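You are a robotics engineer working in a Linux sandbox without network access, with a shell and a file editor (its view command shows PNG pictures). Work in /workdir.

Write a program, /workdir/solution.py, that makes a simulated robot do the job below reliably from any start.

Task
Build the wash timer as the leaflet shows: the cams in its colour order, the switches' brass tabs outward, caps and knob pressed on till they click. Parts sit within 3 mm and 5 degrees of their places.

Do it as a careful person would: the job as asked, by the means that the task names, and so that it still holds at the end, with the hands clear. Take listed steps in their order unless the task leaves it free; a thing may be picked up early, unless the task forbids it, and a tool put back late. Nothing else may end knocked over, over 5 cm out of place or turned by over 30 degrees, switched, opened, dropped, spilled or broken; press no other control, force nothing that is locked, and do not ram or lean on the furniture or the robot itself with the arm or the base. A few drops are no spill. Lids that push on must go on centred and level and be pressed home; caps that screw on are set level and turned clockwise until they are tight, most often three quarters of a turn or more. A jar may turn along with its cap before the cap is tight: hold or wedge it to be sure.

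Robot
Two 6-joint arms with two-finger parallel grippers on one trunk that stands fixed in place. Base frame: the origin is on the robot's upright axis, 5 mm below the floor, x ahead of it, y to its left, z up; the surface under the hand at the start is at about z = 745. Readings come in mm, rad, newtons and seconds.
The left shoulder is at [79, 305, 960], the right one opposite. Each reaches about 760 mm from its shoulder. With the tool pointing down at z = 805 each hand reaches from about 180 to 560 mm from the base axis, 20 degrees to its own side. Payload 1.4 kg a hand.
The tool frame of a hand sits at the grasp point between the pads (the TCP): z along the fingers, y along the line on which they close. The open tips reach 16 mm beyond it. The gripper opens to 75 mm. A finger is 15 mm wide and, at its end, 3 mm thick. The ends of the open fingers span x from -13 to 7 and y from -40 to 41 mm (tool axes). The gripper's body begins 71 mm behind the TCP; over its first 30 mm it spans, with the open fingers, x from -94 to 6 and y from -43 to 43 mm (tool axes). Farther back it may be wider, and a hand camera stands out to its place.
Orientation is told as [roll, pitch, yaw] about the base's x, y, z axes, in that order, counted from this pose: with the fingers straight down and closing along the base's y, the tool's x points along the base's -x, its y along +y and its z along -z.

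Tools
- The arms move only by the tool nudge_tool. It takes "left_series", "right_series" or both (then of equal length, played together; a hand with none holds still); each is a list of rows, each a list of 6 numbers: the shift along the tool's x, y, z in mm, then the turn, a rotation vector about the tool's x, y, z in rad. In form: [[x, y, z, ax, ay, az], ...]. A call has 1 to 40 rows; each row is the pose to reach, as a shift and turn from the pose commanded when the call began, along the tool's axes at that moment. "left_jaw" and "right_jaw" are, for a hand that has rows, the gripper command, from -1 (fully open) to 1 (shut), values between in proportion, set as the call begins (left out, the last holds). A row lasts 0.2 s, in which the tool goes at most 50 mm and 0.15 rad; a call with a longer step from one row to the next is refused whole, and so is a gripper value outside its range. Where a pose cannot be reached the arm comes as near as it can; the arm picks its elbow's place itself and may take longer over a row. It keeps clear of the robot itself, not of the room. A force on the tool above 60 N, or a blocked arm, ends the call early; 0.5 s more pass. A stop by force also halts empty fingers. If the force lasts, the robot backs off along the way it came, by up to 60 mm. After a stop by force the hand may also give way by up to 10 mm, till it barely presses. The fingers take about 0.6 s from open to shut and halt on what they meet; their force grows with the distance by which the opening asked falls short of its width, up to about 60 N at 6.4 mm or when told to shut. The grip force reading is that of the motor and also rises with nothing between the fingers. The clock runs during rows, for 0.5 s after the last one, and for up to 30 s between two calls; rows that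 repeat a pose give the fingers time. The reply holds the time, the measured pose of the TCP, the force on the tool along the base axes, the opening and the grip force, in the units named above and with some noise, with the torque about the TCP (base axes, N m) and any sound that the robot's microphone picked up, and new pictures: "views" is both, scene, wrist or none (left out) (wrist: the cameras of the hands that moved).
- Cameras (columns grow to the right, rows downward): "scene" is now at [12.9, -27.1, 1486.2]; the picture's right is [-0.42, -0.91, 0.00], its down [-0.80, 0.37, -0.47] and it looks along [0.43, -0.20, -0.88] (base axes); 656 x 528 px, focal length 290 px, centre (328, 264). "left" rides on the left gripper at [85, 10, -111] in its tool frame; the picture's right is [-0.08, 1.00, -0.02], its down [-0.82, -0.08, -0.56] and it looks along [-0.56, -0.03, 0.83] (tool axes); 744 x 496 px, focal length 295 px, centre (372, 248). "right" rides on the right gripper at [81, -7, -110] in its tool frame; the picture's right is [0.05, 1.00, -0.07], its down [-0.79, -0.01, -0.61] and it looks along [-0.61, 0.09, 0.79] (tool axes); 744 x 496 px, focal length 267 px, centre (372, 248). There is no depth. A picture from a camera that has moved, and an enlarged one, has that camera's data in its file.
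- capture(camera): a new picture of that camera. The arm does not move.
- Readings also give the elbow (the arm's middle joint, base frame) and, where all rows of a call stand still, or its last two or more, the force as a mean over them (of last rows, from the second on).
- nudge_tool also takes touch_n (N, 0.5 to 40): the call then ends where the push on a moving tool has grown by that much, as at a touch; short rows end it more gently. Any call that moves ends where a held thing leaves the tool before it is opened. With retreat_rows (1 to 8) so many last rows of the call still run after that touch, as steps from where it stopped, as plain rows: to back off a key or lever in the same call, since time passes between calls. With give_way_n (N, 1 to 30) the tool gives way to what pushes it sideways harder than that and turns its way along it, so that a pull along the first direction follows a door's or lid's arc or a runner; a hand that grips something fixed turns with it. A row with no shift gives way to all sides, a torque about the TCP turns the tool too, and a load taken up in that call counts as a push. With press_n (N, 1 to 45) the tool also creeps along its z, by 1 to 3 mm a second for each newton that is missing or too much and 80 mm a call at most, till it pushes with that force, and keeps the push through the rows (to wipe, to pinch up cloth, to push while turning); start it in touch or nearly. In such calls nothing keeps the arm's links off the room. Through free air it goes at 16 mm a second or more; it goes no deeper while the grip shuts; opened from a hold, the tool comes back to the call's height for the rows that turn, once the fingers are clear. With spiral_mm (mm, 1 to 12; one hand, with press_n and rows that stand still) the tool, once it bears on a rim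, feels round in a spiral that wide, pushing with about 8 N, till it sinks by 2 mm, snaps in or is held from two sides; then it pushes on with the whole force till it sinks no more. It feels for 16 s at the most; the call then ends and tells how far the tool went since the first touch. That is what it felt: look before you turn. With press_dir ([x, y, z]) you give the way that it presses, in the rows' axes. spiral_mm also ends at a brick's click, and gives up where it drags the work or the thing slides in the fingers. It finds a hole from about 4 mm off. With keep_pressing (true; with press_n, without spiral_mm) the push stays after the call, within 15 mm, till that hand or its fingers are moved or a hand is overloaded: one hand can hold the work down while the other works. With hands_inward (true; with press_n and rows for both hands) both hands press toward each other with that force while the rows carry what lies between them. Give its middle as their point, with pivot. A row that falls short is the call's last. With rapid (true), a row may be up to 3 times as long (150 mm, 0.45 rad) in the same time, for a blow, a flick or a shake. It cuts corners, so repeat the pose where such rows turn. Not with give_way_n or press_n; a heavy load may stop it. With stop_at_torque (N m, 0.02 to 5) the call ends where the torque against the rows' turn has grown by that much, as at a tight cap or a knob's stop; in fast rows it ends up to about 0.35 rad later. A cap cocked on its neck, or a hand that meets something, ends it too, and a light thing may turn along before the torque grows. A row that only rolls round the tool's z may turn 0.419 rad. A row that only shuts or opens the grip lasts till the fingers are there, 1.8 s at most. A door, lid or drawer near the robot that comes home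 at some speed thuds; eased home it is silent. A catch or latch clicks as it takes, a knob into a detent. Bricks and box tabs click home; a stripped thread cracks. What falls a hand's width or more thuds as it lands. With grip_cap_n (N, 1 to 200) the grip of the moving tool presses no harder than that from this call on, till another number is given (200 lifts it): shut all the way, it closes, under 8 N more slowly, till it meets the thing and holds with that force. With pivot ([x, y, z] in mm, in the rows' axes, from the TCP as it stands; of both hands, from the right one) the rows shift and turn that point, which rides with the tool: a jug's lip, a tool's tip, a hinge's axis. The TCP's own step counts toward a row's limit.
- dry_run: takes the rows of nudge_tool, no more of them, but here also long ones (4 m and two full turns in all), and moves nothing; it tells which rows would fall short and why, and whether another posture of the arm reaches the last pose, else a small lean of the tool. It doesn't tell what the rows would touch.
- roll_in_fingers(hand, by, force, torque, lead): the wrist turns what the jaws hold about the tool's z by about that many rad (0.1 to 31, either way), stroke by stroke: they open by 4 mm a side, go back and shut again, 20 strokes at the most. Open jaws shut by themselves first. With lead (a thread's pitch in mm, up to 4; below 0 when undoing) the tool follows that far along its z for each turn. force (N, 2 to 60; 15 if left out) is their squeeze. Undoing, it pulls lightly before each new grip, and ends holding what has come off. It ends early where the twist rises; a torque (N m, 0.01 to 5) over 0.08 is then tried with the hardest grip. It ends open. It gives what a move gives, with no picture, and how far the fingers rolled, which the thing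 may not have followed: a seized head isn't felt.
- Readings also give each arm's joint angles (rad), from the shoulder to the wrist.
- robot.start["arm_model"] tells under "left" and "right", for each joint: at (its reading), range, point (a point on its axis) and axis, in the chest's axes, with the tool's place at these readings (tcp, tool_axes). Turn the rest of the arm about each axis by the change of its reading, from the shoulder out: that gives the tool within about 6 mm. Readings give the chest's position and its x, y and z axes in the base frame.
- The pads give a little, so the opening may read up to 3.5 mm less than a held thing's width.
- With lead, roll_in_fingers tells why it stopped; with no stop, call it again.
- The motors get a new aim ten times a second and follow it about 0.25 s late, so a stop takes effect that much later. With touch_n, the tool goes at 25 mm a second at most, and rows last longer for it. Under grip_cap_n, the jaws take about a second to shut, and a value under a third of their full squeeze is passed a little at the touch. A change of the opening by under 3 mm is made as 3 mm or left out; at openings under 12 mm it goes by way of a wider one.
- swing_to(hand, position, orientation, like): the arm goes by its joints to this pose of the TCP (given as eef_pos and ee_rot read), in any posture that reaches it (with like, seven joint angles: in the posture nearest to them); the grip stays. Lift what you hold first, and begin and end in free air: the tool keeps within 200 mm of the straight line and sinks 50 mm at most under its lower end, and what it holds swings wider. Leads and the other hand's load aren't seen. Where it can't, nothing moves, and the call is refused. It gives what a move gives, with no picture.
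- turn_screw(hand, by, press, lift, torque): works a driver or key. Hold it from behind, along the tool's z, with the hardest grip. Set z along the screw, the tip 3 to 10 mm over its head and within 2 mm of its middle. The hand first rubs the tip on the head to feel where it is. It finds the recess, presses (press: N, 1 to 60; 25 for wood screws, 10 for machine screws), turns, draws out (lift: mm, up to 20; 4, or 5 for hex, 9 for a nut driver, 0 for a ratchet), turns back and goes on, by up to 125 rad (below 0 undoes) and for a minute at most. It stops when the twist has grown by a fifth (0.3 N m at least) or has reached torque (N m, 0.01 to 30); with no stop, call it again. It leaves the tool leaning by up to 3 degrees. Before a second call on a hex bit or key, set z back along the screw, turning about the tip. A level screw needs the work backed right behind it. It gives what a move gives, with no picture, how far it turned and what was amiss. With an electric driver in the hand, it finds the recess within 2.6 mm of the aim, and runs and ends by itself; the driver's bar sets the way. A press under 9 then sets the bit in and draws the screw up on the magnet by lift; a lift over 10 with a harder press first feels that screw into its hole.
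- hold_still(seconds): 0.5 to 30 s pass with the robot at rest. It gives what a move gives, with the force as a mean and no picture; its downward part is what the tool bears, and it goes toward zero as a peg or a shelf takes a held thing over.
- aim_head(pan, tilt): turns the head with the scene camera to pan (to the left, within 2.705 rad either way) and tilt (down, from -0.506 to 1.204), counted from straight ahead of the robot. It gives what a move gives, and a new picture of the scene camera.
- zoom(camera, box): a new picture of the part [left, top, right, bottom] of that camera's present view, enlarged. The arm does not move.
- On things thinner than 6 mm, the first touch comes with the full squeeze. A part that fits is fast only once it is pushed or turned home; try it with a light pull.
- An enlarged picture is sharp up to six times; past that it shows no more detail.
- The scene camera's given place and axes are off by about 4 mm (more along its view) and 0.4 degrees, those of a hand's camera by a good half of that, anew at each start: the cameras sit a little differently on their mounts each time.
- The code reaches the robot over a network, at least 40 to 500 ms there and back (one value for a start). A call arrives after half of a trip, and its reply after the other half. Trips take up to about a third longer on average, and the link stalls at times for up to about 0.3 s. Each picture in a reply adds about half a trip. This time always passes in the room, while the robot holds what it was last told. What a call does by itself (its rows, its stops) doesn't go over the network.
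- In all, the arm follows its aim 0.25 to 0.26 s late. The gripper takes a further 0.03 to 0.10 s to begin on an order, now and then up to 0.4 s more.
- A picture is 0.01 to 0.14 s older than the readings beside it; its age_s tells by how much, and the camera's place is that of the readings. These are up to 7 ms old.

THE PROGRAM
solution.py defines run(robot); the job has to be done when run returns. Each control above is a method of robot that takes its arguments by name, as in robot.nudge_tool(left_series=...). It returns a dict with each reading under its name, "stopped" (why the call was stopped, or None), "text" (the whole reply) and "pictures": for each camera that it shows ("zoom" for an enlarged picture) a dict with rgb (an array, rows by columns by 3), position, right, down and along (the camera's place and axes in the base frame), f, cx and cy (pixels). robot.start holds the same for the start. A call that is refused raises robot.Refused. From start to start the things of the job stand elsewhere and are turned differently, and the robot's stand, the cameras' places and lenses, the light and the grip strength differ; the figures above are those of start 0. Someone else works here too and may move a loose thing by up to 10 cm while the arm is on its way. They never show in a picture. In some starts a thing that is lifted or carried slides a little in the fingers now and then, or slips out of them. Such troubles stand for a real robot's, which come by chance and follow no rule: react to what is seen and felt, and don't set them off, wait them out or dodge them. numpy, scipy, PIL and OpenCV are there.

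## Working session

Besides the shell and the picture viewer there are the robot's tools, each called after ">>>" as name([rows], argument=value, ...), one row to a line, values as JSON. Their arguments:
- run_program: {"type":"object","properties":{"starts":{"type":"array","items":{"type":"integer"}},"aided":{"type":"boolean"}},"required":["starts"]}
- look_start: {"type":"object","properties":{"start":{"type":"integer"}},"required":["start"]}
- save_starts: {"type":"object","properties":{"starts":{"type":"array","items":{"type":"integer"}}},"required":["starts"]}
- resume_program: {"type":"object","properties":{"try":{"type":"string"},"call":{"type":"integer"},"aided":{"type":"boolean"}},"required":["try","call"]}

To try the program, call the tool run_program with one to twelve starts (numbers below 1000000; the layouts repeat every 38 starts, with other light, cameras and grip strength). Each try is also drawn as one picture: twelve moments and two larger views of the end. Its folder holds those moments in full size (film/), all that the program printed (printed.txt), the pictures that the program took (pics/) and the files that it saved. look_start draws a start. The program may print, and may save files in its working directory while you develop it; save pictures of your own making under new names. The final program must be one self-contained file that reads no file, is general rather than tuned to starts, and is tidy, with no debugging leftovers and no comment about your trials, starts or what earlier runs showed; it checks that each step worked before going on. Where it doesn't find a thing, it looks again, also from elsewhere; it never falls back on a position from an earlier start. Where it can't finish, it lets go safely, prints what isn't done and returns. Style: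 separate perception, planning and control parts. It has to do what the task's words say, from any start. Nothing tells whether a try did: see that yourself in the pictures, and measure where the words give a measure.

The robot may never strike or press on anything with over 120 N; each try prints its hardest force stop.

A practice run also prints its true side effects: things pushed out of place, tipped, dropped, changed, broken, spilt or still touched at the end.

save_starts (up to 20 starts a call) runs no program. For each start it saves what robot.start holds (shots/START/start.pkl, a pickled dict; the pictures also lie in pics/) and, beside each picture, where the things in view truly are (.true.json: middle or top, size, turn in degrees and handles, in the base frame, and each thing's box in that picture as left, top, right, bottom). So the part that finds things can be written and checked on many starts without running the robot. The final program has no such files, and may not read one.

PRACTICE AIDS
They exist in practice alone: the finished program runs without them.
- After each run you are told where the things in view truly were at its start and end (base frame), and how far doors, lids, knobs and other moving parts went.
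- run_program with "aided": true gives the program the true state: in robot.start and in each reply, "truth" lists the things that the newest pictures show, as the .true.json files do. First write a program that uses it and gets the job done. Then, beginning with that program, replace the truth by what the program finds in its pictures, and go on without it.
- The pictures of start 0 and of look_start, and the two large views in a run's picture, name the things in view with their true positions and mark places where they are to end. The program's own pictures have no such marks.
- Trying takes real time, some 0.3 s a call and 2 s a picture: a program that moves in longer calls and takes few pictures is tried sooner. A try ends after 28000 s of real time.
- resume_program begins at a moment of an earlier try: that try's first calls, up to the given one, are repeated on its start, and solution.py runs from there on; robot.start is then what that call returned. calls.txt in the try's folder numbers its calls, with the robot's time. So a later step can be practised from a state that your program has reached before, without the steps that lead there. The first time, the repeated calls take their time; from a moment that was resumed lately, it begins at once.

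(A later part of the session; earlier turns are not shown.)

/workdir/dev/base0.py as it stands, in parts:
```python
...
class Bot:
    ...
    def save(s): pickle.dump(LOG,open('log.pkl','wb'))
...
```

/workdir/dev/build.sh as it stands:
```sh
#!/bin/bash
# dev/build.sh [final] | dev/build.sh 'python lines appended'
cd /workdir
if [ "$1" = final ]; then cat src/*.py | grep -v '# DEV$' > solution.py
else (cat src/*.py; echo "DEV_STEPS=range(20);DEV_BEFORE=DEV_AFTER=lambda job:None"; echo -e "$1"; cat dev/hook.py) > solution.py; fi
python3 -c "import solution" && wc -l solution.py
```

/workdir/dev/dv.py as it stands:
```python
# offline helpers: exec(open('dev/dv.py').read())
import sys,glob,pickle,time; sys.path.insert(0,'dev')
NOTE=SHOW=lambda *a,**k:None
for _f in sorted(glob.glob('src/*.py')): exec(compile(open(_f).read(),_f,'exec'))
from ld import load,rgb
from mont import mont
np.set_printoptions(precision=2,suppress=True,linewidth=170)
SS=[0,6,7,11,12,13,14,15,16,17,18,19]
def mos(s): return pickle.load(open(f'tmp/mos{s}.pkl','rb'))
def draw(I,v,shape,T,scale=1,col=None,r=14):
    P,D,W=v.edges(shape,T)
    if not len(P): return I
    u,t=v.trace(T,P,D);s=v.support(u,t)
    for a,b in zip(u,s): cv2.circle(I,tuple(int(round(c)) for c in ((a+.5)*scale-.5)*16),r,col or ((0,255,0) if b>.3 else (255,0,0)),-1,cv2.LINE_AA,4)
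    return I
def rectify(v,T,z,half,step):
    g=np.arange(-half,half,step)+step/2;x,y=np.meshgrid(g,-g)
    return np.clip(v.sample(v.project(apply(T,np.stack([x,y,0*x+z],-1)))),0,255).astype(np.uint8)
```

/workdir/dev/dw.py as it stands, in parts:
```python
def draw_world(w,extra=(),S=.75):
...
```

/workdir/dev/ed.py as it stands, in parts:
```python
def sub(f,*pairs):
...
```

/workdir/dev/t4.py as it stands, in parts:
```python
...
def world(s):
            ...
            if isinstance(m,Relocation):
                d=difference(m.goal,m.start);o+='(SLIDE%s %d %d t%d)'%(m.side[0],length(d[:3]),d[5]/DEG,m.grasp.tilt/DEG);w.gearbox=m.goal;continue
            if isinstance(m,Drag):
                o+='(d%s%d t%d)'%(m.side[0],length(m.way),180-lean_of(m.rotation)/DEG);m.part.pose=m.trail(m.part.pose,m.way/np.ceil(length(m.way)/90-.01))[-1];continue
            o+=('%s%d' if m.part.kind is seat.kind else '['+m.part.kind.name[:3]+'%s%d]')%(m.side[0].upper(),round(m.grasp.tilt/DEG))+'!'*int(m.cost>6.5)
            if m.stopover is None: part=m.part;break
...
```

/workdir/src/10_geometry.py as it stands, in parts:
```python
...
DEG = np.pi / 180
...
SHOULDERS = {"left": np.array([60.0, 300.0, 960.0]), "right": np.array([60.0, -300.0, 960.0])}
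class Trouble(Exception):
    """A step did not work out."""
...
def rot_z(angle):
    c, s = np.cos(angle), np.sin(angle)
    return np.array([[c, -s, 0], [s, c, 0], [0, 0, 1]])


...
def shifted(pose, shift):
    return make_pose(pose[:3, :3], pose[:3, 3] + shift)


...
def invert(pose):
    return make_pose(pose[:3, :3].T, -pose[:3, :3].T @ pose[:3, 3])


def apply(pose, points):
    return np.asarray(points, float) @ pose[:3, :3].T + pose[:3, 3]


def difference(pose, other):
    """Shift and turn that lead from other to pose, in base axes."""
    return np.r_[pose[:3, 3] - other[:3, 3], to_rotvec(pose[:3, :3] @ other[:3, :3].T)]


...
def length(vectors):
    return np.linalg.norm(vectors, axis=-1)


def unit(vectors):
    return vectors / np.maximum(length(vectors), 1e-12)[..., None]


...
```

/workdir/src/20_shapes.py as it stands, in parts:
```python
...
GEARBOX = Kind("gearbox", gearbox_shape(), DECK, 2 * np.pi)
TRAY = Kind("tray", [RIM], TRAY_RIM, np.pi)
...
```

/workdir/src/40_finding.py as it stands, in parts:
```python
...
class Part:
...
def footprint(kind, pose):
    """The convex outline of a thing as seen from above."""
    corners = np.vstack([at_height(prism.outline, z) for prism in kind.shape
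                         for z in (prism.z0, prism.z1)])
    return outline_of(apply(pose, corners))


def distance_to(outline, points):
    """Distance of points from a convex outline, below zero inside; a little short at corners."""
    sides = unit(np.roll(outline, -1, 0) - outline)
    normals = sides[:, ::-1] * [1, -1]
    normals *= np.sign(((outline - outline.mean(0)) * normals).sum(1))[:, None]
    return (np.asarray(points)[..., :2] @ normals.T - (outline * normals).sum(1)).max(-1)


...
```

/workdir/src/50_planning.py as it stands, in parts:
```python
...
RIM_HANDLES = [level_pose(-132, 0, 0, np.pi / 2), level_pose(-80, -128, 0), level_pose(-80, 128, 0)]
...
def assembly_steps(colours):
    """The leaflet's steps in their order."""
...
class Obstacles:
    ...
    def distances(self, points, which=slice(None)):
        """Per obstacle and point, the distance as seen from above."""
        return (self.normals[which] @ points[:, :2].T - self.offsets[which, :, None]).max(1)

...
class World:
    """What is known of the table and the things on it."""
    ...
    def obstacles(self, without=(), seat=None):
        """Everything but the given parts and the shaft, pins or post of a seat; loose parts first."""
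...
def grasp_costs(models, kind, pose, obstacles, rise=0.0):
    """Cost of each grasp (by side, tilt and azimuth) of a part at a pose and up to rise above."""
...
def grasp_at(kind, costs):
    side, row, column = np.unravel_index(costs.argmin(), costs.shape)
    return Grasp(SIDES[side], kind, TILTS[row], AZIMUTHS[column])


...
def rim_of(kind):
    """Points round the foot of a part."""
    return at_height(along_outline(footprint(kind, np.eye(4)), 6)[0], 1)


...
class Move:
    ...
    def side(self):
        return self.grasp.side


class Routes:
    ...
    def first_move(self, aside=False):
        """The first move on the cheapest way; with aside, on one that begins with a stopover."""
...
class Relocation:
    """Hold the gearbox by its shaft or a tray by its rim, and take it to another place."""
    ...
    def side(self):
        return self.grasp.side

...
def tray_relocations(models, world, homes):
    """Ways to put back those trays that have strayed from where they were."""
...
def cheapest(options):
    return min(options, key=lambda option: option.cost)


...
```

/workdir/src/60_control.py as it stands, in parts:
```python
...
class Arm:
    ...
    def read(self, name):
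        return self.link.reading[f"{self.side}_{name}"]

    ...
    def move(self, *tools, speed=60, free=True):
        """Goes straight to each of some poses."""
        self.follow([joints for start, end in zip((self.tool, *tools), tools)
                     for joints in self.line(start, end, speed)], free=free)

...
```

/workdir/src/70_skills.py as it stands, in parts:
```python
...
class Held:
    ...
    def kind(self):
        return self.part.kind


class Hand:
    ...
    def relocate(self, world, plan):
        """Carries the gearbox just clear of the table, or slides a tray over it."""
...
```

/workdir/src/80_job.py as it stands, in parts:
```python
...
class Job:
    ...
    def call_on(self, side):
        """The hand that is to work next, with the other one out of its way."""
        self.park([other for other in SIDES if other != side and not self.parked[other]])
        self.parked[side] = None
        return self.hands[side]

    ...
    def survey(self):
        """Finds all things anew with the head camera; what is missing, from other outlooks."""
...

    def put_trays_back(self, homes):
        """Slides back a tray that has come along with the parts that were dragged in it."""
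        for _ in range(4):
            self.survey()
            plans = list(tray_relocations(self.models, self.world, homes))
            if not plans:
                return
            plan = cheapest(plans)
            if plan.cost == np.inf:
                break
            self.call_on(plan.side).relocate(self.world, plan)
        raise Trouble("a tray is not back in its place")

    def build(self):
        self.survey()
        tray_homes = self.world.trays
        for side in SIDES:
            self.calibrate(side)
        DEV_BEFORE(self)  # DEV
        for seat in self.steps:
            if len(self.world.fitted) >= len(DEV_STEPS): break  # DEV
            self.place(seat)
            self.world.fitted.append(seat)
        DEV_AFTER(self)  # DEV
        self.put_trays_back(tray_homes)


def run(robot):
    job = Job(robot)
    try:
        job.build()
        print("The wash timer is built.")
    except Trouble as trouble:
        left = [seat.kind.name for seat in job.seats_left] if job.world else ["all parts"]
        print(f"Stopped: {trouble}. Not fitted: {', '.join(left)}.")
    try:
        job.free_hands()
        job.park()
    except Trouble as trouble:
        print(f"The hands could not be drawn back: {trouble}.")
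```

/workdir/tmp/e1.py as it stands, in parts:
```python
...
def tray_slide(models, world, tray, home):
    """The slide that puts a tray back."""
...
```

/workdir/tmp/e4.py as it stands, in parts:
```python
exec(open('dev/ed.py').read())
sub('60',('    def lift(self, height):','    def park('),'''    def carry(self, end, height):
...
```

```bash
cd /workdir; sleep 200; cat tmp/t4_200.txt; ls runs | tail -5
```

```text
200 14 red:(dr130 t50)L32R0 gre:(dl130 t42)L42R10 bri:(dr50 t30)R32R10
201 22 
202 19 swi:(dr30 t30)R10 bri:(dr30 t30)R10
203 21 bri:(dr50 t30)R37R10
204 42 rat:(SLIDEl 90 45 t26)L10
205 30 rat:(SLIDEr 90 -45 t26)L26R10 swi:(dr130 t42)(dr90 t30)R18 bri:[capR26][capR26](dr190 t50)[knoR18](dr50 t42)(dr50 t34)(dr70 t30)R0
206 16 swi:(dr30 t30)R10 pil:R26
207 22 rat:(SLIDEr 60 0 t18)L26R10 swi:(dr30 t30)R10 bri:(dr50 t30)R18
208 40 rat:(SLIDEr 90 45 t18)L18R10 swi:(dr30 t30)R0 swi:(dr30 t30)R10 swi:(dr50 t30)R10 bri:[capR32][capR26][knoR37](dr210 t38)(dr130 t30)R32R10
209 17 bri:(dr50 t30)R-24R10
210 33 swi:(dr70 t30)R18 pil:R18!L26 bri:[capR42]XXX kno:XXX
211 40 rat:(SLIDEl 90 0 t10)L10 bri:[capR26](dr150 t34)R-24L10
212 24 
213 18 swi:(dr30 t30)R10 bri:(dr30 t30)R0
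214 23 rat:(SLIDEr 30 45 t10)L10R10 swi:(dr70 t30)R10 bri:[capR26](dr90 t42)(dr110 t30)R32R10
215 12 bri:(dr110 t34)(dr50 t30)R18L10
216 12 swi:(dr30 t30)R0 bri:[capR26](dr190 t38)R42R10
016_start10
016_start4
016_start5
017_start4
017_start5
```

```bash
cd /workdir && sed -n 1,330p src/50_planning.py
```

```text
# ==================================================================================================
# PLANNING
# ==================================================================================================

FULL_OPENING = 75.0
TIP = np.array([-3.5, 0.0, 16.0])                 # middle of the fingers' ends, in the tool frame
FINGER = np.array([[16, -10.5, 3, 3], [0, -24, 5, 5], [-15, -38, 6, 8], [-58, -80, 7, 24]], float)
"""Sections of a finger: z, least x, greatest x, thickness."""
TRAVEL_HEIGHT = 175.0                             # clears the gearbox
BASE_PLATE = (np.eye(4), rectangle(-120, -442, 170, 442), 905.0)      # of the robot, with a margin
TILTS = np.array([-34, -24, -12, 0, 10, 18, 26, 32, 37, 42]) * DEG
AZIMUTHS = np.arange(24) * 15 * DEG
RIM_HANDLES = [level_pose(-132, 0, 0, np.pi / 2), level_pose(-80, -128, 0), level_pose(-80, 128, 0)]


@dataclass(eq=False)
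class Seat:
    """Where a part belongs on the gearbox, and the height at which it meets its shaft or posts."""

    kind: Kind
    x: float
    z: float
    entry: float
    clicks: bool = False

    @property
    def pose(self):
        return level_pose(self.x, 0, self.z)


def assembly_steps(colours):
    """The leaflet's steps in their order."""
    seats = [Seat(RATCHET, 0, DECK, SHAFT_TOP)]
    for layer, colour in enumerate(colours):
        z = PLINTH + layer * PLATE
        seats += [Seat(SWITCH, PIN_X, z, PIN_TOP), Seat(CAMS[colour], 0, z, SHAFT_TOP)]
    top = DECK + PILLAR + PLATE
    seats += [Seat(SPACER, x, DECK, POST_TOP) for x in (POST_X, -POST_X)]
    seats += [Seat(BRIDGE, 0, DECK + PILLAR, SHAFT_TOP)]
    seats += [Seat(CAP, x, top, POST_TOP, clicks=True) for x in (POST_X, -POST_X)]
    return seats + [Seat(DIAL, 0, top, SHAFT_TOP), Seat(KNOB, 0, top + PLATE, SHAFT_TOP, True)]


class Obstacles:
    """Things in the way, each as a convex outline and the height of its top."""

    def __init__(self, blocks):
        """A block is a pose, an outline in its frame and the top in its frame."""
        self.normals, self.offsets, self.tops = [], [], []
        for pose, outline, top in blocks:
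            corners = apply(pose, at_height(outline, top))
            normals = polar(1, yaw_of(pose) + np.arange(12) * np.pi / 6)
            self.normals.append(normals)
            self.offsets.append((corners[:, :2] @ normals.T).max(0))
            self.tops.append(corners[:, 2].max())
        self.normals, self.offsets = np.array(self.normals), np.array(self.offsets)
        self.tops = np.array(self.tops)

    def distances(self, points, which=slice(None)):
        """Per obstacle and point, the distance as seen from above."""
        return (self.normals[which] @ points[:, :2].T - self.offsets[which, :, None]).max(1)

    def gaps(self, points, radii=0.0):
        """Per obstacle, how far it is from the nearest of some spheres; 20 stands for far."""
        near = (self.tops > points[:, 2].min() - 20) & (self.distances(points[:1])[:, 0] < 230)
        apart = np.maximum(self.distances(points, near), points[:, 2] - self.tops[near, None])
        gaps = np.full(len(near), 20.0)
        gaps[near] = (apart - radii).min(1, initial=20.0)
        return gaps


@dataclass
class World:
    """What is known of the table and the things on it."""

    gearbox: np.ndarray
    leaflet: np.ndarray
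    trays: list = field(default_factory=list)
    loose: list = field(default_factory=list)
    fitted: list = field(default_factory=list)
    reserved: list = field(default_factory=list)  # outlines within which nothing is set down
    known_table: np.ndarray = None                # outline of what has been seen to bear things

    @property
    def table(self):
        return self.gearbox[2, 3]

    def tray_outlines(self):
        return [footprint(TRAY, tray) for tray in self.trays]

    def floor(self, point):
        in_tray = any(distance_to(outline, point) < 0 for outline in self.tray_outlines())
        return self.table + TRAY_FLOOR * in_tray

    def take_in(self, view, gearbox, missing, found):
        """Notes where gearbox and trays are in a view. Gives those of the missing parts it shows."""
        self.gearbox = level_pose(*gearbox[:2, 3], self.table, yaw_of(gearbox))
        trays = find_trays(view, self.table, yaw_of(self.leaflet) + np.pi / 2)
        if len(trays) >= len(self.trays) + bool(found):
            self.trays = sorted(trays, key=lambda tray: tray[1, 3])
        taken = [footprint(GEARBOX, gearbox), *(footprint(part.kind, part.pose) for part in found)]
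        return find_parts(view, missing, WORK_AREA, self.table, view.colour(ring(gearbox, 125, 0)), taken)

    def set_loose(self, parts):
        self.loose, self.reserved = parts, []
        for part in parts:
            part.pose = level_pose(*part.place[:2], self.floor(part.place), yaw_of(part.pose))
        if self.known_table is None:
            self.known_table = outline_of(np.vstack([
                footprint(GEARBOX, self.gearbox), *self.tray_outlines(),
                *(footprint(part.kind, part.pose) for part in parts)]))

    def pegs(self):
        return [(tray, peg, TRAY_RIM + 1) for tray in self.trays[:1] for peg in TRAY_PEGS]

    def obstacles(self, without=(), seat=None):
        """Everything but the given parts and the shaft, pins or post of a seat; loose parts first."""
        things = [(part.kind, part.pose) for part in self.loose if part not in without]
        things += [(each.kind, self.gearbox @ each.pose) for each in self.fitted]
        blocks = [(pose, footprint(kind, np.eye(4)), kind.height) for kind, pose in things]
        blocks += [(self.gearbox, prism.outline, prism.z1 + 1) for prism in GEARBOX.shape
                   if prism.planes is not None and not (
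                       seat and prism.z1 > 60 and abs(prism.outline[:, 0].mean() - seat.x) < 1)]
        sides = np.stack([RIM.outline, np.roll(RIM.outline, 1, 0)], 1)
        blocks += [(tray, np.vstack([1.015 * side, 0.985 * side]), TRAY_RIM)
                   for tray in self.trays for side in sides] + self.pegs()
        blocks += [(levelled(self.leaflet), rectangle(-220, back - 10, 220, 200),
                    (back + 25) * np.tan(LEAFLET_LEAN)) for back in range(0, 150, 25)]
        return Obstacles([*blocks, BASE_PLATE])


def hand_solids(opening):
    """Corners of the convex pieces of the hand, in the tool frame."""
    pieces = [[[x, y, z] for x in (-95, 8) for y in (-80, 80) for z in (-58, -200)]]
    for sign in (-1, 1):
        for sections in zip(FINGER + [1.5, 0, 0, 0], FINGER[1:]):
            pieces.append([[x, sign * (opening / 2 + y), z] for z, x0, x1, thick in sections
                           for x in (x0 - 1.5, x1 + 1.5) for y in (-1, 1.5 * thick + 1)])
    return np.array(pieces)


def hand_spheres():
    """Small spheres that cover the shut hand: centres, radii, and the way each moves on opening."""
    spheres = []
    for z in (16, 13, 10, 6, 2, -3, -9, -16, -24, -34, -46):
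        x0, x1, thick = (np.interp(-z, -FINGER[:, 0], FINGER[:, k]) for k in (1, 2, 3))
        spheres += [[x, sign * y, z, (16 - z) / 15, sign] for x in np.linspace(x0, x1, 6)
                    for y in (0, thick) for sign in (-1, 1)]
    spheres += [[x, y, -80, 9, 0] for x in np.linspace(-88, 0, 6) for y in np.linspace(-60, 60, 7)]
    spheres += [[x, 0, -118, 12, 0] for x in (0, 20, 40, 60)]
    spheres += [[x, y, z, 6, 0] for x, z in ((80, -112), (98, -100), (111, -115), (98, -132))
                for y in (-20, 0, 20)]
    spheres += [[-44, 0, z, 42, 0] for z in (-135, -170, -210)]
    spheres = np.array(spheres, float)
    return spheres[:, :3], spheres[:, 3], np.outer(spheres[:, 4], [0, 0.5, 0])


HAND_CENTRES, HAND_RADII, HAND_OPENS = hand_spheres()


def hand_gaps(obstacles, tool, opening):
    return obstacles.gaps(apply(tool, HAND_CENTRES + HAND_OPENS * opening), HAND_RADII)


def hand_clearance(obstacles, tool, opening):
    return hand_gaps(obstacles, tool, opening).min()


def tool_pose(spot, azimuth, tilt):
    """The fingers' ends at a spot, pointing down and by tilt towards the azimuth."""
    rotation = rot_z(azimuth) @ rot_y(np.pi - tilt)
    bite = TIP + [min(5.5, 9 * tilt), 0, 0]       # tilted fingers bite with their low corner
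    lowest = min((rotation @ [x, 0, TIP[2]])[2] for x in FINGER[0, 1:3])
    return make_pose(rotation, np.asarray(spot, float) - [*(rotation @ bite)[:2], lowest])


def grip_of(kind, azimuth):
    """The height at which the fingers' ends take a thing from this azimuth, and its width."""
    if kind in (SWITCH, BRIDGE, TRAY) and abs(wrap(azimuth, np.pi)) > DEG:
        return None
    return {SWITCH: (0, 44), BRIDGE: (0, 34), RATCHET: (0, 50), DIAL: (0, 56), SPACER: (34, 16),
            CAP: (2.5, 16), KNOB: (4, 30), GEARBOX: (0, 10), TRAY: (6, 4)}.get(kind, (0, 46))


@dataclass
class Grasp:
    side: str
    kind: Kind
    tilt: float
    azimuth: float                                # in the part's frame

    @property
    def pose(self):
        """The tool in the part's frame."""
        return tool_pose(UP * self.height, self.azimuth, self.tilt)

    @property
    def height(self):
        return grip_of(self.kind, self.azimuth)[0]

    @property
    def width(self):
        return grip_of(self.kind, self.azimuth)[1]

    @property
    def opening(self):
        return self.width + 8

    def likeness(self):
        """By side, tilt and azimuth: how like this one each grasp is, from 0 to 1."""
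        apart = np.hypot(2 * (TILTS[:, None] - self.tilt), wrap(AZIMUTHS - self.azimuth))
        return np.array([(side == self.side) * np.exp(-(apart / 0.5) ** 2) for side in SIDES])


def posture_cost(model, tool):
    """Infinite where an arm cannot take a pose, and high where it barely can."""
    margin = model.margin(tool)
    return np.inf if margin < 4 * DEG else max(0.0, 1 - margin / (20 * DEG)) ** 2


def grasp_costs(models, kind, pose, obstacles, rise=0.0):
    """Cost of each grasp (by side, tilt and azimuth) of a part at a pose and up to rise above."""
    costs = np.full((len(SIDES), len(TILTS), len(AZIMUTHS)), np.inf)
    for (row, column), _ in np.ndenumerate(costs[0]):
        if grip_of(kind, AZIMUTHS[column]):
            grasp = Grasp("", kind, TILTS[row], AZIMUTHS[column])
            tool = pose @ grasp.pose
            reach = [max(posture_cost(models[side], raised(tool, z)) for z in {0, rise})
                     for side in SIDES]
            if min(reach) < np.inf:
                room = hand_clearance(obstacles, raised(tool, 3), grasp.opening)
                cramp = np.inf if room < -1 else max(0.0, 1 - room / 4) ** 2 * 2
                costs[:, row, column] = np.array(reach) + cramp + 2 * (grasp.tilt - 0.1) ** 2
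    return costs


def fitting_costs(models, world, seat, without=()):
    """Cost of each grasp for putting a part on its seat, which a steep tilt makes harder."""
    steep = np.maximum(0, np.abs(TILTS[:, None] / DEG - 5) - 5) ** 2 / 70
    return steep + grasp_costs(models, seat.kind, world.gearbox @ seat.pose,
                               world.obstacles(without, seat), seat.entry - seat.z + 10)


def grasp_at(kind, costs):
    side, row, column = np.unravel_index(costs.argmin(), costs.shape)
    return Grasp(SIDES[side], kind, TILTS[row], AZIMUTHS[column])


def by_turn(costs):
    """Costs of grasps for each of the turns of the part that the azimuths give."""
    return np.stack([np.roll(costs, -turn, -1) for turn in range(len(AZIMUTHS))])


@cache
def rim_of(kind):
    """Points round the foot of a part."""
    return at_height(along_outline(footprint(kind, np.eye(4)), 6)[0], 1)


def remoteness(points, side):
    """How far points on the table are from the distance at which an arm works best."""
    return np.abs(length(points - SHOULDERS[side][:2]) - 360)


def free_spots(world, part, obstacles, count=4):
    """Places to set a part down for either arm or for both, with the turns in which it fits."""
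    grid = np.stack(np.meshgrid(*(np.arange(*limits, 15) for limits in WORK_AREA.T)), -1)
    grid = grid[distance_to(world.known_table, grid) < -25]
    room = np.min([*obstacles.distances(grid), *(distance_to(area, grid) for area in world.reserved)],
                  0) - grip_of(part.kind, 0)[1] / 2
    grid, room = grid[room > 14], room[room > 14]
    left, right = (remoteness(grid, side) for side in SIDES)
    rim = rim_of(part.kind)[:, :2]
    spots = []
    for effort in (np.maximum(left, right), left + right / 3, right + left / 3):
        wanted = len(spots) + count
        for spot in grid[np.argsort(effort + 4 * np.maximum(0, 30 - room))]:
            if len(spots) < wanted and all(length(spot - pose[:2, 3]) > 45 for pose, _ in spots):
                rims = [spot + rim @ rot_z(turn)[:2, :2].T for turn in AZIMUTHS]
                fits = [obstacles.distances(each).min() > 9
                        and distance_to(world.known_table, each).max() < 10 for each in rims]
                if any(fits):
                    spots.append((level_pose(*spot, world.floor(spot)), np.array(fits)))
    return spots


def resting_place(models, world, held):
    """A free place at which a hand can set down what it holds."""
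    obstacles, grasp = world.obstacles([held.part]), held.grasp
    poses = [spot @ level_pose(0, 0, 0, turn)
             for spot, fits in free_spots(world, held.part, obstacles) for turn in AZIMUTHS[fits]]

    def cost(pose):
        tool = pose @ invert(held.pose)
        return (posture_cost(models[grasp.side], tool)
                + max(0, 4 - hand_clearance(obstacles, raised(tool, 3), grasp.opening)))

    return min([*poses, held.part.pose], key=cost)


@dataclass
class Move:
    """Take a part with a grasp, and fit it in a turn or else set it down at a stopover."""

    cost: float
    part: Part
    grasp: Grasp
    turn: float = 0.0
    stopover: np.ndarray = None

    @property
    def side(self):
        return self.grasp.side


class Routes:
    """The cheapest ways of one kind of part to its seat, with stopovers to change grip or hand."""

    STOPOVER_COST = 2.0

    def __init__(self, models, world, part, seat, penalties):
        self.models, self.world, self.part, self.kind = models, world, part, part.kind
        self.obstacles = world.obstacles([part])
        self.taking = grasp_costs(models, self.kind, part.pose, self.obstacles) + penalties
        self.fitting = by_turn(fitting_costs(models, world, seat, [part]))
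        self.fitting[np.abs(wrap(AZIMUTHS, self.kind.period or AZIMUTHS[1])) > DEG] = np.inf
        self.spots, self.setting_down = [], np.full((1, *self.fitting.shape), np.inf)
```

```bash
cd /workdir && sed -n 330,640p src/50_planning.py
```

```text
    def add_stopovers(self):
        self.spots = free_spots(self.world, self.part, self.obstacles)
        if not self.spots:
            return
        stand_in = CAMS["red"] if self.kind in (SWITCH, BRIDGE) else self.kind
        there = np.stack([by_turn(grasp_costs(self.models, stand_in, pose, self.obstacles))
                          for pose, _ in self.spots])
        there[~np.stack([fits for _, fits in self.spots])] = np.inf
        there[..., [not grip_of(self.kind, azimuth) for azimuth in AZIMUTHS]] = np.inf
        for _ in range(3):
            onward = (2 * there + self.from_hand()).min((2, 3, 4), keepdims=True)
            self.setting_down = there + onward + self.STOPOVER_COST

    def from_hand(self):
        return np.minimum(self.fitting.min(0), self.setting_down.min((0, 1)))

    def first_move(self, aside=False):
        """The first move on the cheapest way; with aside, on one that begins with a stopover."""
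        at_best = self.taking.min() + self.fitting.min() + self.STOPOVER_COST
        if aside or (self.taking + self.from_hand()).min() > at_best:
            self.add_stopovers()
        if aside:
            self.fitting[:] = np.inf
        costs = self.taking + self.from_hand()
        choice = (..., *np.unravel_index(costs.argmin(), costs.shape))
        fitting, setting_down = self.fitting[choice], self.setting_down[choice]
        move = Move(costs.min(), self.part, grasp_at(self.kind, costs), AZIMUTHS[fitting.argmin()])
        if setting_down.min() < fitting.min():
            spot, turn = np.unravel_index(setting_down.argmin(), setting_down.shape)
            move.stopover = self.spots[spot][0] @ level_pose(0, 0, 0, AZIMUTHS[turn])
        return move


@dataclass
class Drag:
    """Press the shut fingers on a flat part and pull it along, to bring it within reach."""

    cost: float
    part: Part
    side: str
    rotation: np.ndarray                          # of the tool
    handle: np.ndarray                            # where the fingers press, in the part's frame
    way: np.ndarray = None

    def tool(self, pose):
        """The tool's pose when the low corner of the fingers is on the part at this pose."""
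        corners = at_height(rectangle(FINGER[0, 1], -3, FINGER[0, 2], 3), TIP[2]) @ self.rotation.T
        low = corners[corners[:, 2] < corners[:, 2].min() + 1].mean(0)
        return make_pose(self.rotation, apply(pose, self.handle) - low)

    def trail(self, pose, way):
        """The part's poses every 5 mm of the way: it trails behind the fingers."""
        gyration = 0.9 * length(footprint(self.part.kind, np.eye(4))).mean()
        poses, step = [pose], 5 * unit(way)
        for _ in range(round(length(way) / 5)):
            lever = (poses[-1][:3, :3] @ self.handle) * [1, 1, 0]
            turn = np.cross(lever, step) / (gyration**2 + lever @ lever)
            poses.append(shifted(turned(poses[-1], turn, apply(poses[-1], self.handle)), step))
        return poses


def drag_starts(models, part, obstacles):
    """For each arm and each of a flat part's holes, or its near rim, the best way to press on it."""
    for side, model in models.items():
        outward = unit((part.place - SHOULDERS[side]) * [1, 1, 0])
        near_rim = -(grip_of(part.kind, 0)[1] / 2 - 11) * (outward @ part.pose[:3, :3])[:2]
        handles = {BRIDGE: [(-POST_X, 0), (0, 0), (POST_X, 0)], SWITCH: [(0, -PIN_Y), (0, PIN_Y)]}
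        for handle in handles.get(part.kind, [(0, 0), near_rim]):
            drags = []
            for swing, tilt, roll in product((-20, 0, 20), (-30, -15, 10, *range(30, 51, 4)),
                                             range(-80, 81, 20)):
                rotation = (rot_z(np.arctan2(outward[1], outward[0]) + swing * DEG)
                            @ rot_y(np.pi - tilt * DEG) @ rot_z(roll * DEG))
                cost = (handle is near_rim) + (abs(swing) + abs(roll)) / 80 + min(1, abs(tilt - 30) / 20)
                drag = Drag(cost, part, side, rotation, np.r_[handle, PLATE])
                tool = drag.tool(part.pose)
                drag.cost += 2 * posture_cost(model, raised(tool, 15))
                if drag.cost < np.inf and hand_clearance(obstacles, tool, 0) > 3:
                    drags.append(drag)
            yield from sorted(drags, key=lambda drag: drag.cost)[:1]


def possible_drags(models, world, part):
    """Drags that keep clear of all fixed things, each with the poses that the part goes through."""
    fixed, pegs = world.obstacles(world.loose), Obstacles([*world.pegs(), BASE_PLATE])
    rim = rim_of(part.kind)
    core = rim * (1 - 5 / length(rim))[:, None]     # the ends may brush along a tray's rim

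    def gaps(pose):
        return np.r_[fixed.gaps(apply(pose, core)) - 3, pegs.gaps(apply(pose, rim)) * 3 - 24]

    allowed = np.minimum(gaps(part.pose), 0) - 2
    headings = at_height(polar(1, AZIMUTHS), 0)
    for start in drag_starts(models, part, fixed) if part.kind.height == PLATE else []:
        outward = (part.place - SHOULDERS[start.side]) * [1, 1, 0]
        for heading in headings[(headings @ unit(outward) < 0.3) | (length(outward) < 420)]:
            poses = start.trail(part.pose, 220 * heading)[::2]
            for count, pose in enumerate(poses):
                tool = start.tool(pose)
                if ((gaps(pose) < allowed).any() or hand_clearance(fixed, tool, 0) < 3
                        or distance_to(world.known_table, tool[:3, 3]) > 0
                        or posture_cost(models[start.side], tool) == np.inf):
                    break
                if count > 2 and count % 2:
                    yield replace(start, way=10 * count * heading), poses[:count + 1]


@dataclass
class Preparation:
    """Drags that make a part easy to take, with all poses of the part and of the hand on the way."""

    part: Part
    poses: list
    drags: list = field(default_factory=list)
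    hands: list = field(default_factory=list)     # pairs of a tool's pose and an opening
    blockers: list = field(default_factory=list)  # loose parts that have to make room
    cost: float = np.inf

    def then(self, drag, poses):
        return Preparation(self.part, self.poses + poses, [*self.drags, replace(drag, part=self.part)],
                           self.hands + [(drag.tool(pose), 0) for pose in poses])

    def swept(self):
        return np.vstack([apply(pose, rim_of(self.part.kind)) for pose in self.poses])

    def area(self):
        return outline_of(np.vstack([self.swept(), ring(self.hands[-1][0], 45, 0)]))

    def rate(self, models, world, fixed, everything):
        """Adds the grasp that is to follow, and works out the cost of it all."""
        costs = grasp_costs(models, self.part.kind, self.poses[-1], fixed)
        if costs.min() == np.inf:
            return
        grasp = grasp_at(self.part.kind, costs)
        self.hands = [*self.hands, (raised(self.poses[-1] @ grasp.pose, 3), grasp.opening)]
        others = [other for other in world.loose if other is not self.part]
        gaps = [everything.gaps(apply(pose, rim_of(self.part.kind))) for pose in self.poses]
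        touched = np.min(gaps, 0) < np.minimum(gaps[0] - 2, 7)
        touched |= np.min([hand_gaps(everything, *hand) for hand in self.hands], 0) < 3
        self.blockers = [other for other, hit in zip(others, touched) if hit]
        if self.drags or self.blockers:
            self.cost = (sum(1 + drag.cost + length(drag.way) / 150 for drag in self.drags)
                         + 3 * costs.min() + 2.5 * len(self.blockers))


def best_preparation(models, world, part):
    """The cheapest way to make a part easy to take, with as few drags as will do."""
    fixed, everything = world.obstacles(world.loose), world.obstacles([part])
    best = Preparation(part, [part.pose])
    frontier = [replace(best)]
    best.rate(models, world, fixed, everything)
    for _ in range(3):
        options = [each.then(*drag) for each in frontier
                   for drag in possible_drags(models, world, Part(part.kind, each.poses[-1]))]
        options.sort(key=lambda each: -remoteness(each.poses[-1][:2, 3], each.drags[-1].side))
        nearest_by_turn = {round(yaw_of(each.poses[-1]) / 0.3): each for each in options}
        frontier = [replace(each) for each in nearest_by_turn.values()]
        for option in options:
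            option.rate(models, world, fixed, everything)
        best = min([best, *options], key=lambda each: each.cost)
        if best.cost < np.inf:
            break
    return best


@dataclass
class Relocation:
    """Hold the gearbox by its shaft or a tray by its rim, and take it to another place."""

    cost: float
    grasp: Grasp
    handle: np.ndarray                            # where it is held, as a pose in its frame
    start: np.ndarray
    goal: np.ndarray

    @property
    def side(self):
        return self.grasp.side

    def tool(self, pose):
        return pose @ self.handle @ self.grasp.pose


def gearbox_goals(world):
    """Poses to which the gearbox has a clear way, each with a cost for how far off it is."""
    others = replace(world, gearbox=raised(world.gearbox, -500)).obstacles()

    def gaps(pose):
        return others.gaps(apply(pose, rim_of(GEARBOX)))

    allowed = np.minimum(gaps(world.gearbox) - 1, 15)
    shifts = [(0, 0), *(polar(distance, heading * DEG) for distance in (30, 60, 90, 125, 160)
                        for heading in range(120, 241, 20))]
    for shift, turn in product(shifts, (0, -0.4, 0.4, -0.8, 0.8)):
        goal = shifted(world.gearbox @ level_pose(0, 0, 0, turn), [*shift, 0])
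        on_table = distance_to(world.known_table, apply(goal, rim_of(GEARBOX))).max() < 10
        if on_table and all((gaps(pose) >= allowed).all() for pose in between(world.gearbox, goal, 8)):
            yield length(shift) / 150 + abs(turn) + (20 - gaps(goal).min()) / 10, goal


def gearbox_relocation(models, world, seats):
    """Where to take the gearbox so that the seats are easy to fill; None if that gains little."""
    firsts = {(seat.x, seat.kind is BRIDGE): k for k, seat in reversed(list(enumerate(seats)))}
    stack = max([76, *(seat.z + seat.kind.height for seat in world.fitted if seat.x == 0)])
    handle = level_pose(0, 0, stack + 3)
    on_corner = np.abs(np.abs(wrap(AZIMUTHS, np.pi)) - 30 * DEG) < 25 * DEG       # of the flat

    def effort(pose, cost=0.0, limit=np.inf):
        for k in firsts.values():
            if cost < limit:
                then = replace(world, gearbox=pose, fitted=world.fitted + seats[:k], loose=[])
                cost += min(fitting_costs(models, then, seats[k]).min(), 20)
        return cost

    def holding(pose):
        obstacles = replace(world, gearbox=pose).obstacles(seat=Seat(KNOB, 0, 0, 0))
        return grasp_costs(models, GEARBOX, pose @ handle, obstacles) + 2 * on_corner

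    best, limit, here = None, effort(world.gearbox) - 4, holding(world.gearbox)
    for cost, goal in sorted(gearbox_goals(world), key=lambda option: option[0]):
        cost = effort(goal, cost, limit)
        if cost < limit:
            costs = here + holding(goal)
            cost += costs.min() / 2
            if cost < limit:
                best, limit = Relocation(cost, grasp_at(GEARBOX, costs), handle, world.gearbox, goal), cost
    return best


def tray_relocations(models, world, homes):
    """Ways to put back those trays that have strayed from where they were."""
    obstacles = replace(world, trays=[]).obstacles()
    for tray, home, handle in product(world.trays, homes, RIM_HANDLES):
        off = difference(tray, home)
        if length(off[:2]) < 250 and (length(off[:2]) > 33 or abs(off[5]) > 18 * DEG):
            costs = sum(grasp_costs(models, TRAY, pose @ handle, obstacles) for pose in (tray, home))
            yield Relocation(costs.min(), grasp_at(TRAY, costs), handle, tray, home)


def cheapest(options):
    return min(options, key=lambda option: option.cost)


def next_action(models, world, seats, penalties, may_relocate):
    """What comes next on the way to filling the first of these seats."""
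    seat = seats[0]
    routes = [Routes(models, world, part, seat, penalties)
              for part in world.loose if part.kind is seat.kind]
    if not routes:
        raise Trouble(f"the {seat.kind.name} is not in sight")
    fitting, taking = np.min([(each.fitting.min(), each.taking.min()) for each in routes], 0)
    if may_relocate and (fitting > 5 or not world.fitted):
        if relocation := gearbox_relocation(models, world, seats):
            return relocation
    if taking > 2.2:
        plan = cheapest(best_preparation(models, world, each.part) for each in routes)
        worthwhile = plan.cost < 3 * taking - 1
        if worthwhile and not plan.blockers:
            return plan.drags[0]
        for blocker in plan.blockers if worthwhile else []:
            cleared = replace(world, reserved=[*world.reserved, plan.area()])
            its_seat = next(each for each in seats if each.kind is blocker.kind)
            move = Routes(models, cleared, blocker, its_seat, penalties).first_move(aside=True)
            if move.cost < np.inf:
                return move
    move = cheapest(each.first_move() for each in routes)
    if move.cost == np.inf:
        raise Trouble(f"the {seat.kind.name} is out of reach")
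    return move


def widest_opening(obstacles, tool, width):
    """How far to open the fingers round a part without meeting its neighbours."""
    return max((min(width + more, FULL_OPENING) for more in (16, 12, 8)),
               key=lambda opening: min(3, hand_clearance(obstacles, raised(tool, 3), opening)))


def viewing_postures(model, world, count):
    """Joint angles at which a hand's camera sees the gearbox, as unlike each other as can be."""
    middle, obstacles = apply(world.gearbox, [0, 0, 60]), world.obstacles()
    postures = []
    for azimuth, tilt, height, across, down in product(
            AZIMUTHS, (-0.2, 0.15, 0.5), (175, 215), (-0.45, 0, 0.45), (-0.5, -0.2)):
        tool = tool_pose([0, 0, world.table + height], azimuth, tilt)
        camera = tool @ model.mount
        ray = camera[:3, :3] @ [across, down, 1]
        tool = shifted(tool, middle - camera[:3, 3] - ray * (middle[2] - camera[2, 3]) / ray[2])
        if model.margin(tool) > 8 * DEG and hand_clearance(obstacles, tool, FULL_OPENING) > 19:
            postures.append(model.joints(tool))
    postures = [joints for joints in postures if joints[2] > 48 * DEG]
    if len(postures) < count:
        return []
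    spread = np.array(postures) * [2, 1, 1, 1, 1.5, 0.6]
    chosen = [length(spread - spread.mean(0)).argmin()]
    while len(chosen) < count:
        chosen.append(length(spread[:, None] - spread[chosen]).min(1).argmax())
    return [postures[k] for k in chosen[:1] + sorted(chosen[1:], key=lambda k: spread[k, 5])]
```

```bash
cd /workdir && cat tmp/t4_200.txt | tail -3; cat dev/dw.py; cat dev/w1.py; ls tmp/x2*
```

```text
214 23 rat:(SLIDEr 30 45 t10)L10R10 swi:(dr70 t30)R10 bri:[capR26](dr90 t42)(dr110 t30)R32R10
215 12 bri:(dr110 t34)(dr50 t30)R18L10
216 12 swi:(dr30 t30)R0 bri:[capR26](dr190 t38)R42R10
def draw_world(w,extra=(),S=.75):
    I=np.full((int(800*S),int(1000*S),3),255,np.uint8);y0=w.gearbox[1,3]+420
    def P(o,c,t=1): cv2.polylines(I,[np.int32(np.c_[y0-o[:,1],850-o[:,0]]*S)],True,c,t,cv2.LINE_AA)
    for o in w.tray_outlines(): P(o,(160,120,60))
    for p in TRAY_PEGS: P(apply(sorted(w.trays,key=lambda t:t[1,3])[0],at_height(p,0)),(160,120,60))
    P(w.known_table,(200,200,200));P(footprint(GEARBOX,w.gearbox),(0,0,0));P(BASE_PLATE[1],(99,99,99));P(apply(w.leaflet,at_height(LEAFLET[0].outline,0)),(0,150,0))
    for p in w.loose: P(footprint(p.kind,p.pose),(0,0,255))
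    for s in SIDES: P(circle(500,*SHOULDERS[s][:2]),(255,200,200));P(circle(5,*SHOULDERS[s][:2]),(255,0,0))
    for o in extra: P(o,(255,0,255))
    return I
__name__='x'
exec(open('dev/t4.py').read());exec(open('dev/dw.py').read())
Is=[]
for s in map(int,sys.argv[1:]):
    w=world(s);I=draw_world(w,S=.6);cv2.putText(I,str(s),(5,25),0,1,(0,0,0),2);Is.append(I)
from PIL import Image
Image.fromarray(np.vstack([np.hstack(Is[k:k+2]) for k in range(0,len(Is),2)])).save('tmp/m.png')
tmp/x210_15.pkl
tmp/x210_19.pkl
```

```bash
cd /workdir && cat > dev/w2.py <<'E'
__name__='x'
exec(open('dev/t4.py').read());exec(open('dev/dw.py').read())
def load(n):
    G,lf,tr,parts,kt,nf=pickle.load(open(f'tmp/{n}.pkl','rb'))
    w=World(G,lf,tr);w.known_table=kt;w.loose=[Part(K[n],p) for n,p in parts]
    seats=assembly_steps('red white blue yellow green orange'.split());w.fitted=seats[:nf]
    return w,seats[nf:]
if 'w2' in sys.argv[0]:
  Is=[]
  for n in sys.argv[1:]:
    w,seats=load(n);Is.append(draw_world(w,S=.7))
  from PIL import Image
  Image.fromarray(np.hstack(Is)).save('tmp/m.png')
E
python3 dev/w2.py x210_15 x210_19
```

```text
(no output)
```

View /workdir/tmp/m.png

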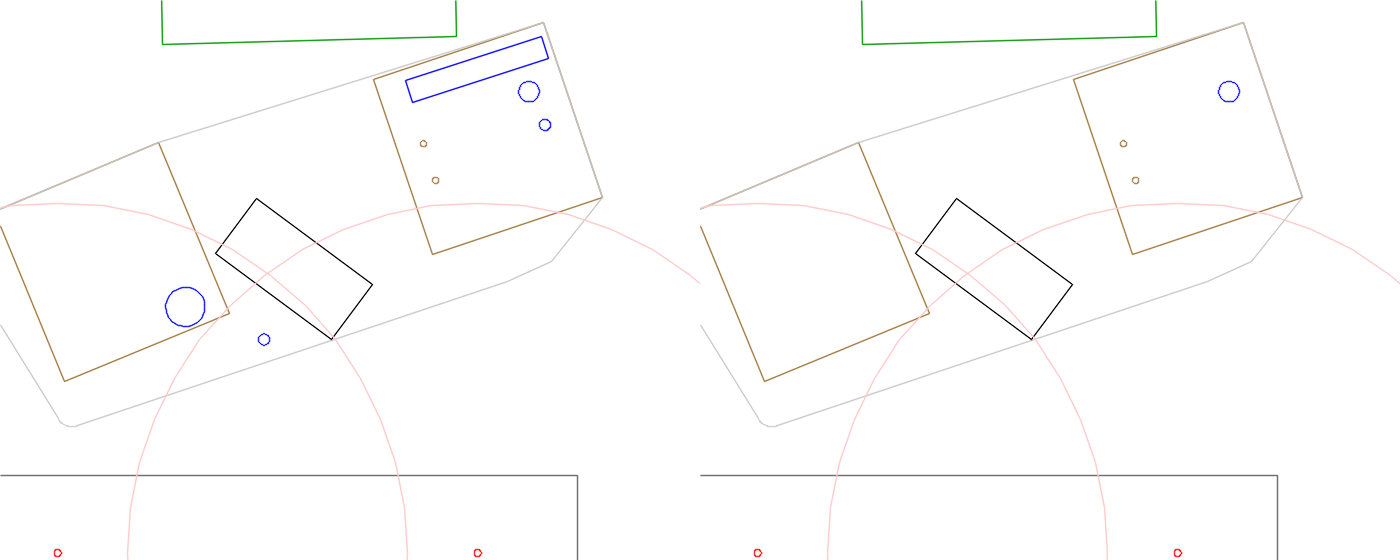

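```bash
cd /workdir && cat dev/ed.py && cat > tmp/e.py <<'E'
exec(open('dev/ed.py').read())
sub('50',('def tray_relocations(','def cheapest('),'''def tray_slide(models, world, tray, goal):
    """The best way to slide a tray to a goal."""
    bare, plans = replace(world, trays=[]), []
    for handle in RIM_HANDLES:
        costs = (grasp_costs(models, TRAY, tray @ handle, bare.obstacles())
                 + grasp_costs(models, TRAY, goal @ handle, bare.obstacles(world.parts_in(tray))))
        plans.append(Relocation(costs.min(), grasp_at(TRAY, costs), handle, tray, goal))
    return cheapest(plans)


def slides_nearer(models, world, part):
    """Ways to bring the tray in which a part lies nearer to the arm on its side."""
    inward = min(((shoulder - part.place) * [1, 1, 0] for shoulder in SHOULDERS.values()), key=length)
    for tray, veer in product(world.trays, (0, -0.6, 0.6)):
        if part in world.parts_in(tray) and length(inward) > 450:
            goal = shifted(tray, rot_z(veer) @ unit(inward) * 60)
            rim = apply(goal, rim_of(TRAY))
            others = replace(world, trays=[other for other in world.trays if other is not tray])
            if (others.obstacles(world.parts_in(tray)).distances(rim).min() > 8
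                    and distance_to(world.known_table, rim).max() < 40):
                plan = tray_slide(models, world, tray, goal)
                yield replace(plan, cost=plan.cost + abs(veer))


def slides_home(models, world, homes):
    """Ways to put back those trays that have strayed from where they were."""
    for tray, home in product(world.trays, homes):
        off = difference(tray, home)
        if length(off[:2]) < 250 and (length(off[:2]) > 33 or abs(off[5]) > 18 * DEG):
            yield tray_slide(models, world, tray, home)


''',
'''    def floor(self, point):''','''    def parts_in(self, tray):
        return [part for part in self.loose if distance_to(footprint(TRAY, tray), part.place) < 0]

    def floor(self, point):''',
'''    move = cheapest(each.first_move() for each in routes)
    if move.cost == np.inf:
        raise Trouble(f"the {seat.kind.name} is out of reach")
    return move
''','''    action = cheapest(each.first_move() for each in routes)
    if action.cost == np.inf and may_relocate:
        action = cheapest([action, *slides_nearer(models, world, action.part)])
    if action.cost == np.inf:
        raise Trouble(f"the {seat.kind.name} is out of reach")
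    return action
''')
sub('80',('    def put_trays_back(','    def build('),'''    def put_trays_back(self, homes):
        """Slides back a tray that was pulled near, or has come along with a part dragged in it."""
        for _ in range(5):
            self.survey()
            plans = list(slides_home(self.models, self.world, homes))
            if not plans:
                return
            plan = cheapest(plans)
            if plan.cost == np.inf:
                break
            with suppress(Trouble):
                self.call_on(plan.side).relocate(self.world, plan)
        raise Trouble("a tray is not back in its place")

''',
'''        print(f"Stopped: {trouble}. Not fitted: {', '.join(left)}.")''',
'''        print(f"Stopped: {trouble}. Not fitted: {', '.join(left) or 'nothing'}.")''')
E
python3 tmp/e.py; sed -n 1,30p src/10_geometry.py; grep -n "def pegs" -A3 src/50_planning.py
```

```text
def sub(f,*pairs):
    import glob
    f=glob.glob(f'/workdir/src/{f}*')[0];s=open(f).read()
    for a,b in zip(pairs[::2],pairs[1::2]):
        if isinstance(a,tuple):
            i=s.index(a[0]);j=s.index(a[1],i) if a[1] else len(s);s=s[:i]+b+s[j:]
        else:
            assert a in s,(f,a);s=s.replace(a,b)
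    open(f,'w').write(s)
"""Builds the wash timer with two soft arms, a head camera and two hand cameras.

Lengths are in mm, angles in rad, forces in N. A pose is a 4 x 4 matrix in the base frame.
The file has five parts: geometry, perception, planning, control and the job itself.
"""
from collections import Counter
from dataclasses import dataclass, field, replace
from functools import cache
from itertools import product

import cv2
import numpy as np
from scipy import fft
from scipy.optimize import least_squares, linear_sum_assignment
from scipy.spatial import ConvexHull
from scipy.spatial.transform import Rotation

# ==================================================================================================
# GEOMETRY
# ==================================================================================================

DEG = np.pi / 180
UP = np.array([0.0, 0.0, 1.0])
SIDES = ("left", "right")
SHOULDERS = {"left": np.array([60.0, 300.0, 960.0]), "right": np.array([60.0, -300.0, 960.0])}


class Trouble(Exception):
    """A step did not work out."""

118:    def pegs(self):
119-        return [(tray, peg, TRAY_RIM + 1) for tray in self.trays[:1] for peg in TRAY_PEGS]
120-
121-    def obstacles(self, without=(), seat=None):
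```

```bash
cd /workdir && cat > tmp/e.py <<'E'
exec(open('dev/ed.py').read())
sub('10','from dataclasses import','from contextlib import suppress\nfrom dataclasses import')
s=open('dev/t4.py').read()
s=s.replace("""d[5]/DEG,m.grasp.tilt/DEG);w.gearbox=m.goal;continue""","""d[5]/DEG,m.grasp.tilt/DEG)
                if m.grasp.kind is GEARBOX: w.gearbox=m.goal;continue
                for p in w.parts_in(m.start): p.pose=m.goal@invert(m.start)@p.pose
                o+='TRAY';w.trays=[m.goal if t is m.start else t for t in w.trays];continue""")
open('dev/t4.py','w').write(s)
E
python3 tmp/e.py; dev/build.sh; cat dev/dv.py | head -20; grep -n "class Part" -B1 -A8 src/40_finding.py; export OMP_NUM_THREADS=1; python3 dev/t4.py 210; tail -3 tmp/t4_200.txt
```

```text
2491 solution.py
# offline helpers: exec(open('dev/dv.py').read())
import sys,glob,pickle,time; sys.path.insert(0,'dev')
NOTE=SHOW=lambda *a,**k:None
for _f in sorted(glob.glob('src/*.py')): exec(compile(open(_f).read(),_f,'exec'))
from ld import load,rgb
from mont import mont
np.set_printoptions(precision=2,suppress=True,linewidth=170)
SS=[0,6,7,11,12,13,14,15,16,17,18,19]
def mos(s): return pickle.load(open(f'tmp/mos{s}.pkl','rb'))
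def draw(I,v,shape,T,scale=1,col=None,r=14):
    P,D,W=v.edges(shape,T)
    if not len(P): return I
    u,t=v.trace(T,P,D);s=v.support(u,t)
    for a,b in zip(u,s): cv2.circle(I,tuple(int(round(c)) for c in ((a+.5)*scale-.5)*16),r,col or ((0,255,0) if b>.3 else (255,0,0)),-1,cv2.LINE_AA,4)
    return I
def rectify(v,T,z,half,step):
    g=np.arange(-half,half,step)+step/2;x,y=np.meshgrid(g,-g)
    return np.clip(v.sample(v.project(apply(T,np.stack([x,y,0*x+z],-1)))),0,255).astype(np.uint8)
13-@dataclass(eq=False)
14:class Part:
15-    kind: Kind
16-    pose: np.ndarray
17-    score: float = 0.0
18-
19-    @property
20-    def place(self):
21-        return self.pose[:3, 3]
22-
210 32 swi:(dr70 t30)R18 pil:R18!L26 bri:[capR42](SLIDEr 59 0 t10)TRAY[knoR32](dr170 t34)R37R10
217 20 rat:(SLIDEr 90 0 t10)R42R10 bri:(dr70 t30)R-12R10
218 22 red:(dl70 t29)R26R10 bri:[capR18](dr170 t34)R32R10
219 11 swi:(dr30 t30)R10 bri:(dr30 t30)R10
```

```bash
cd /workdir; cp -r src tmp/src_018
```

```text
(no output)
```

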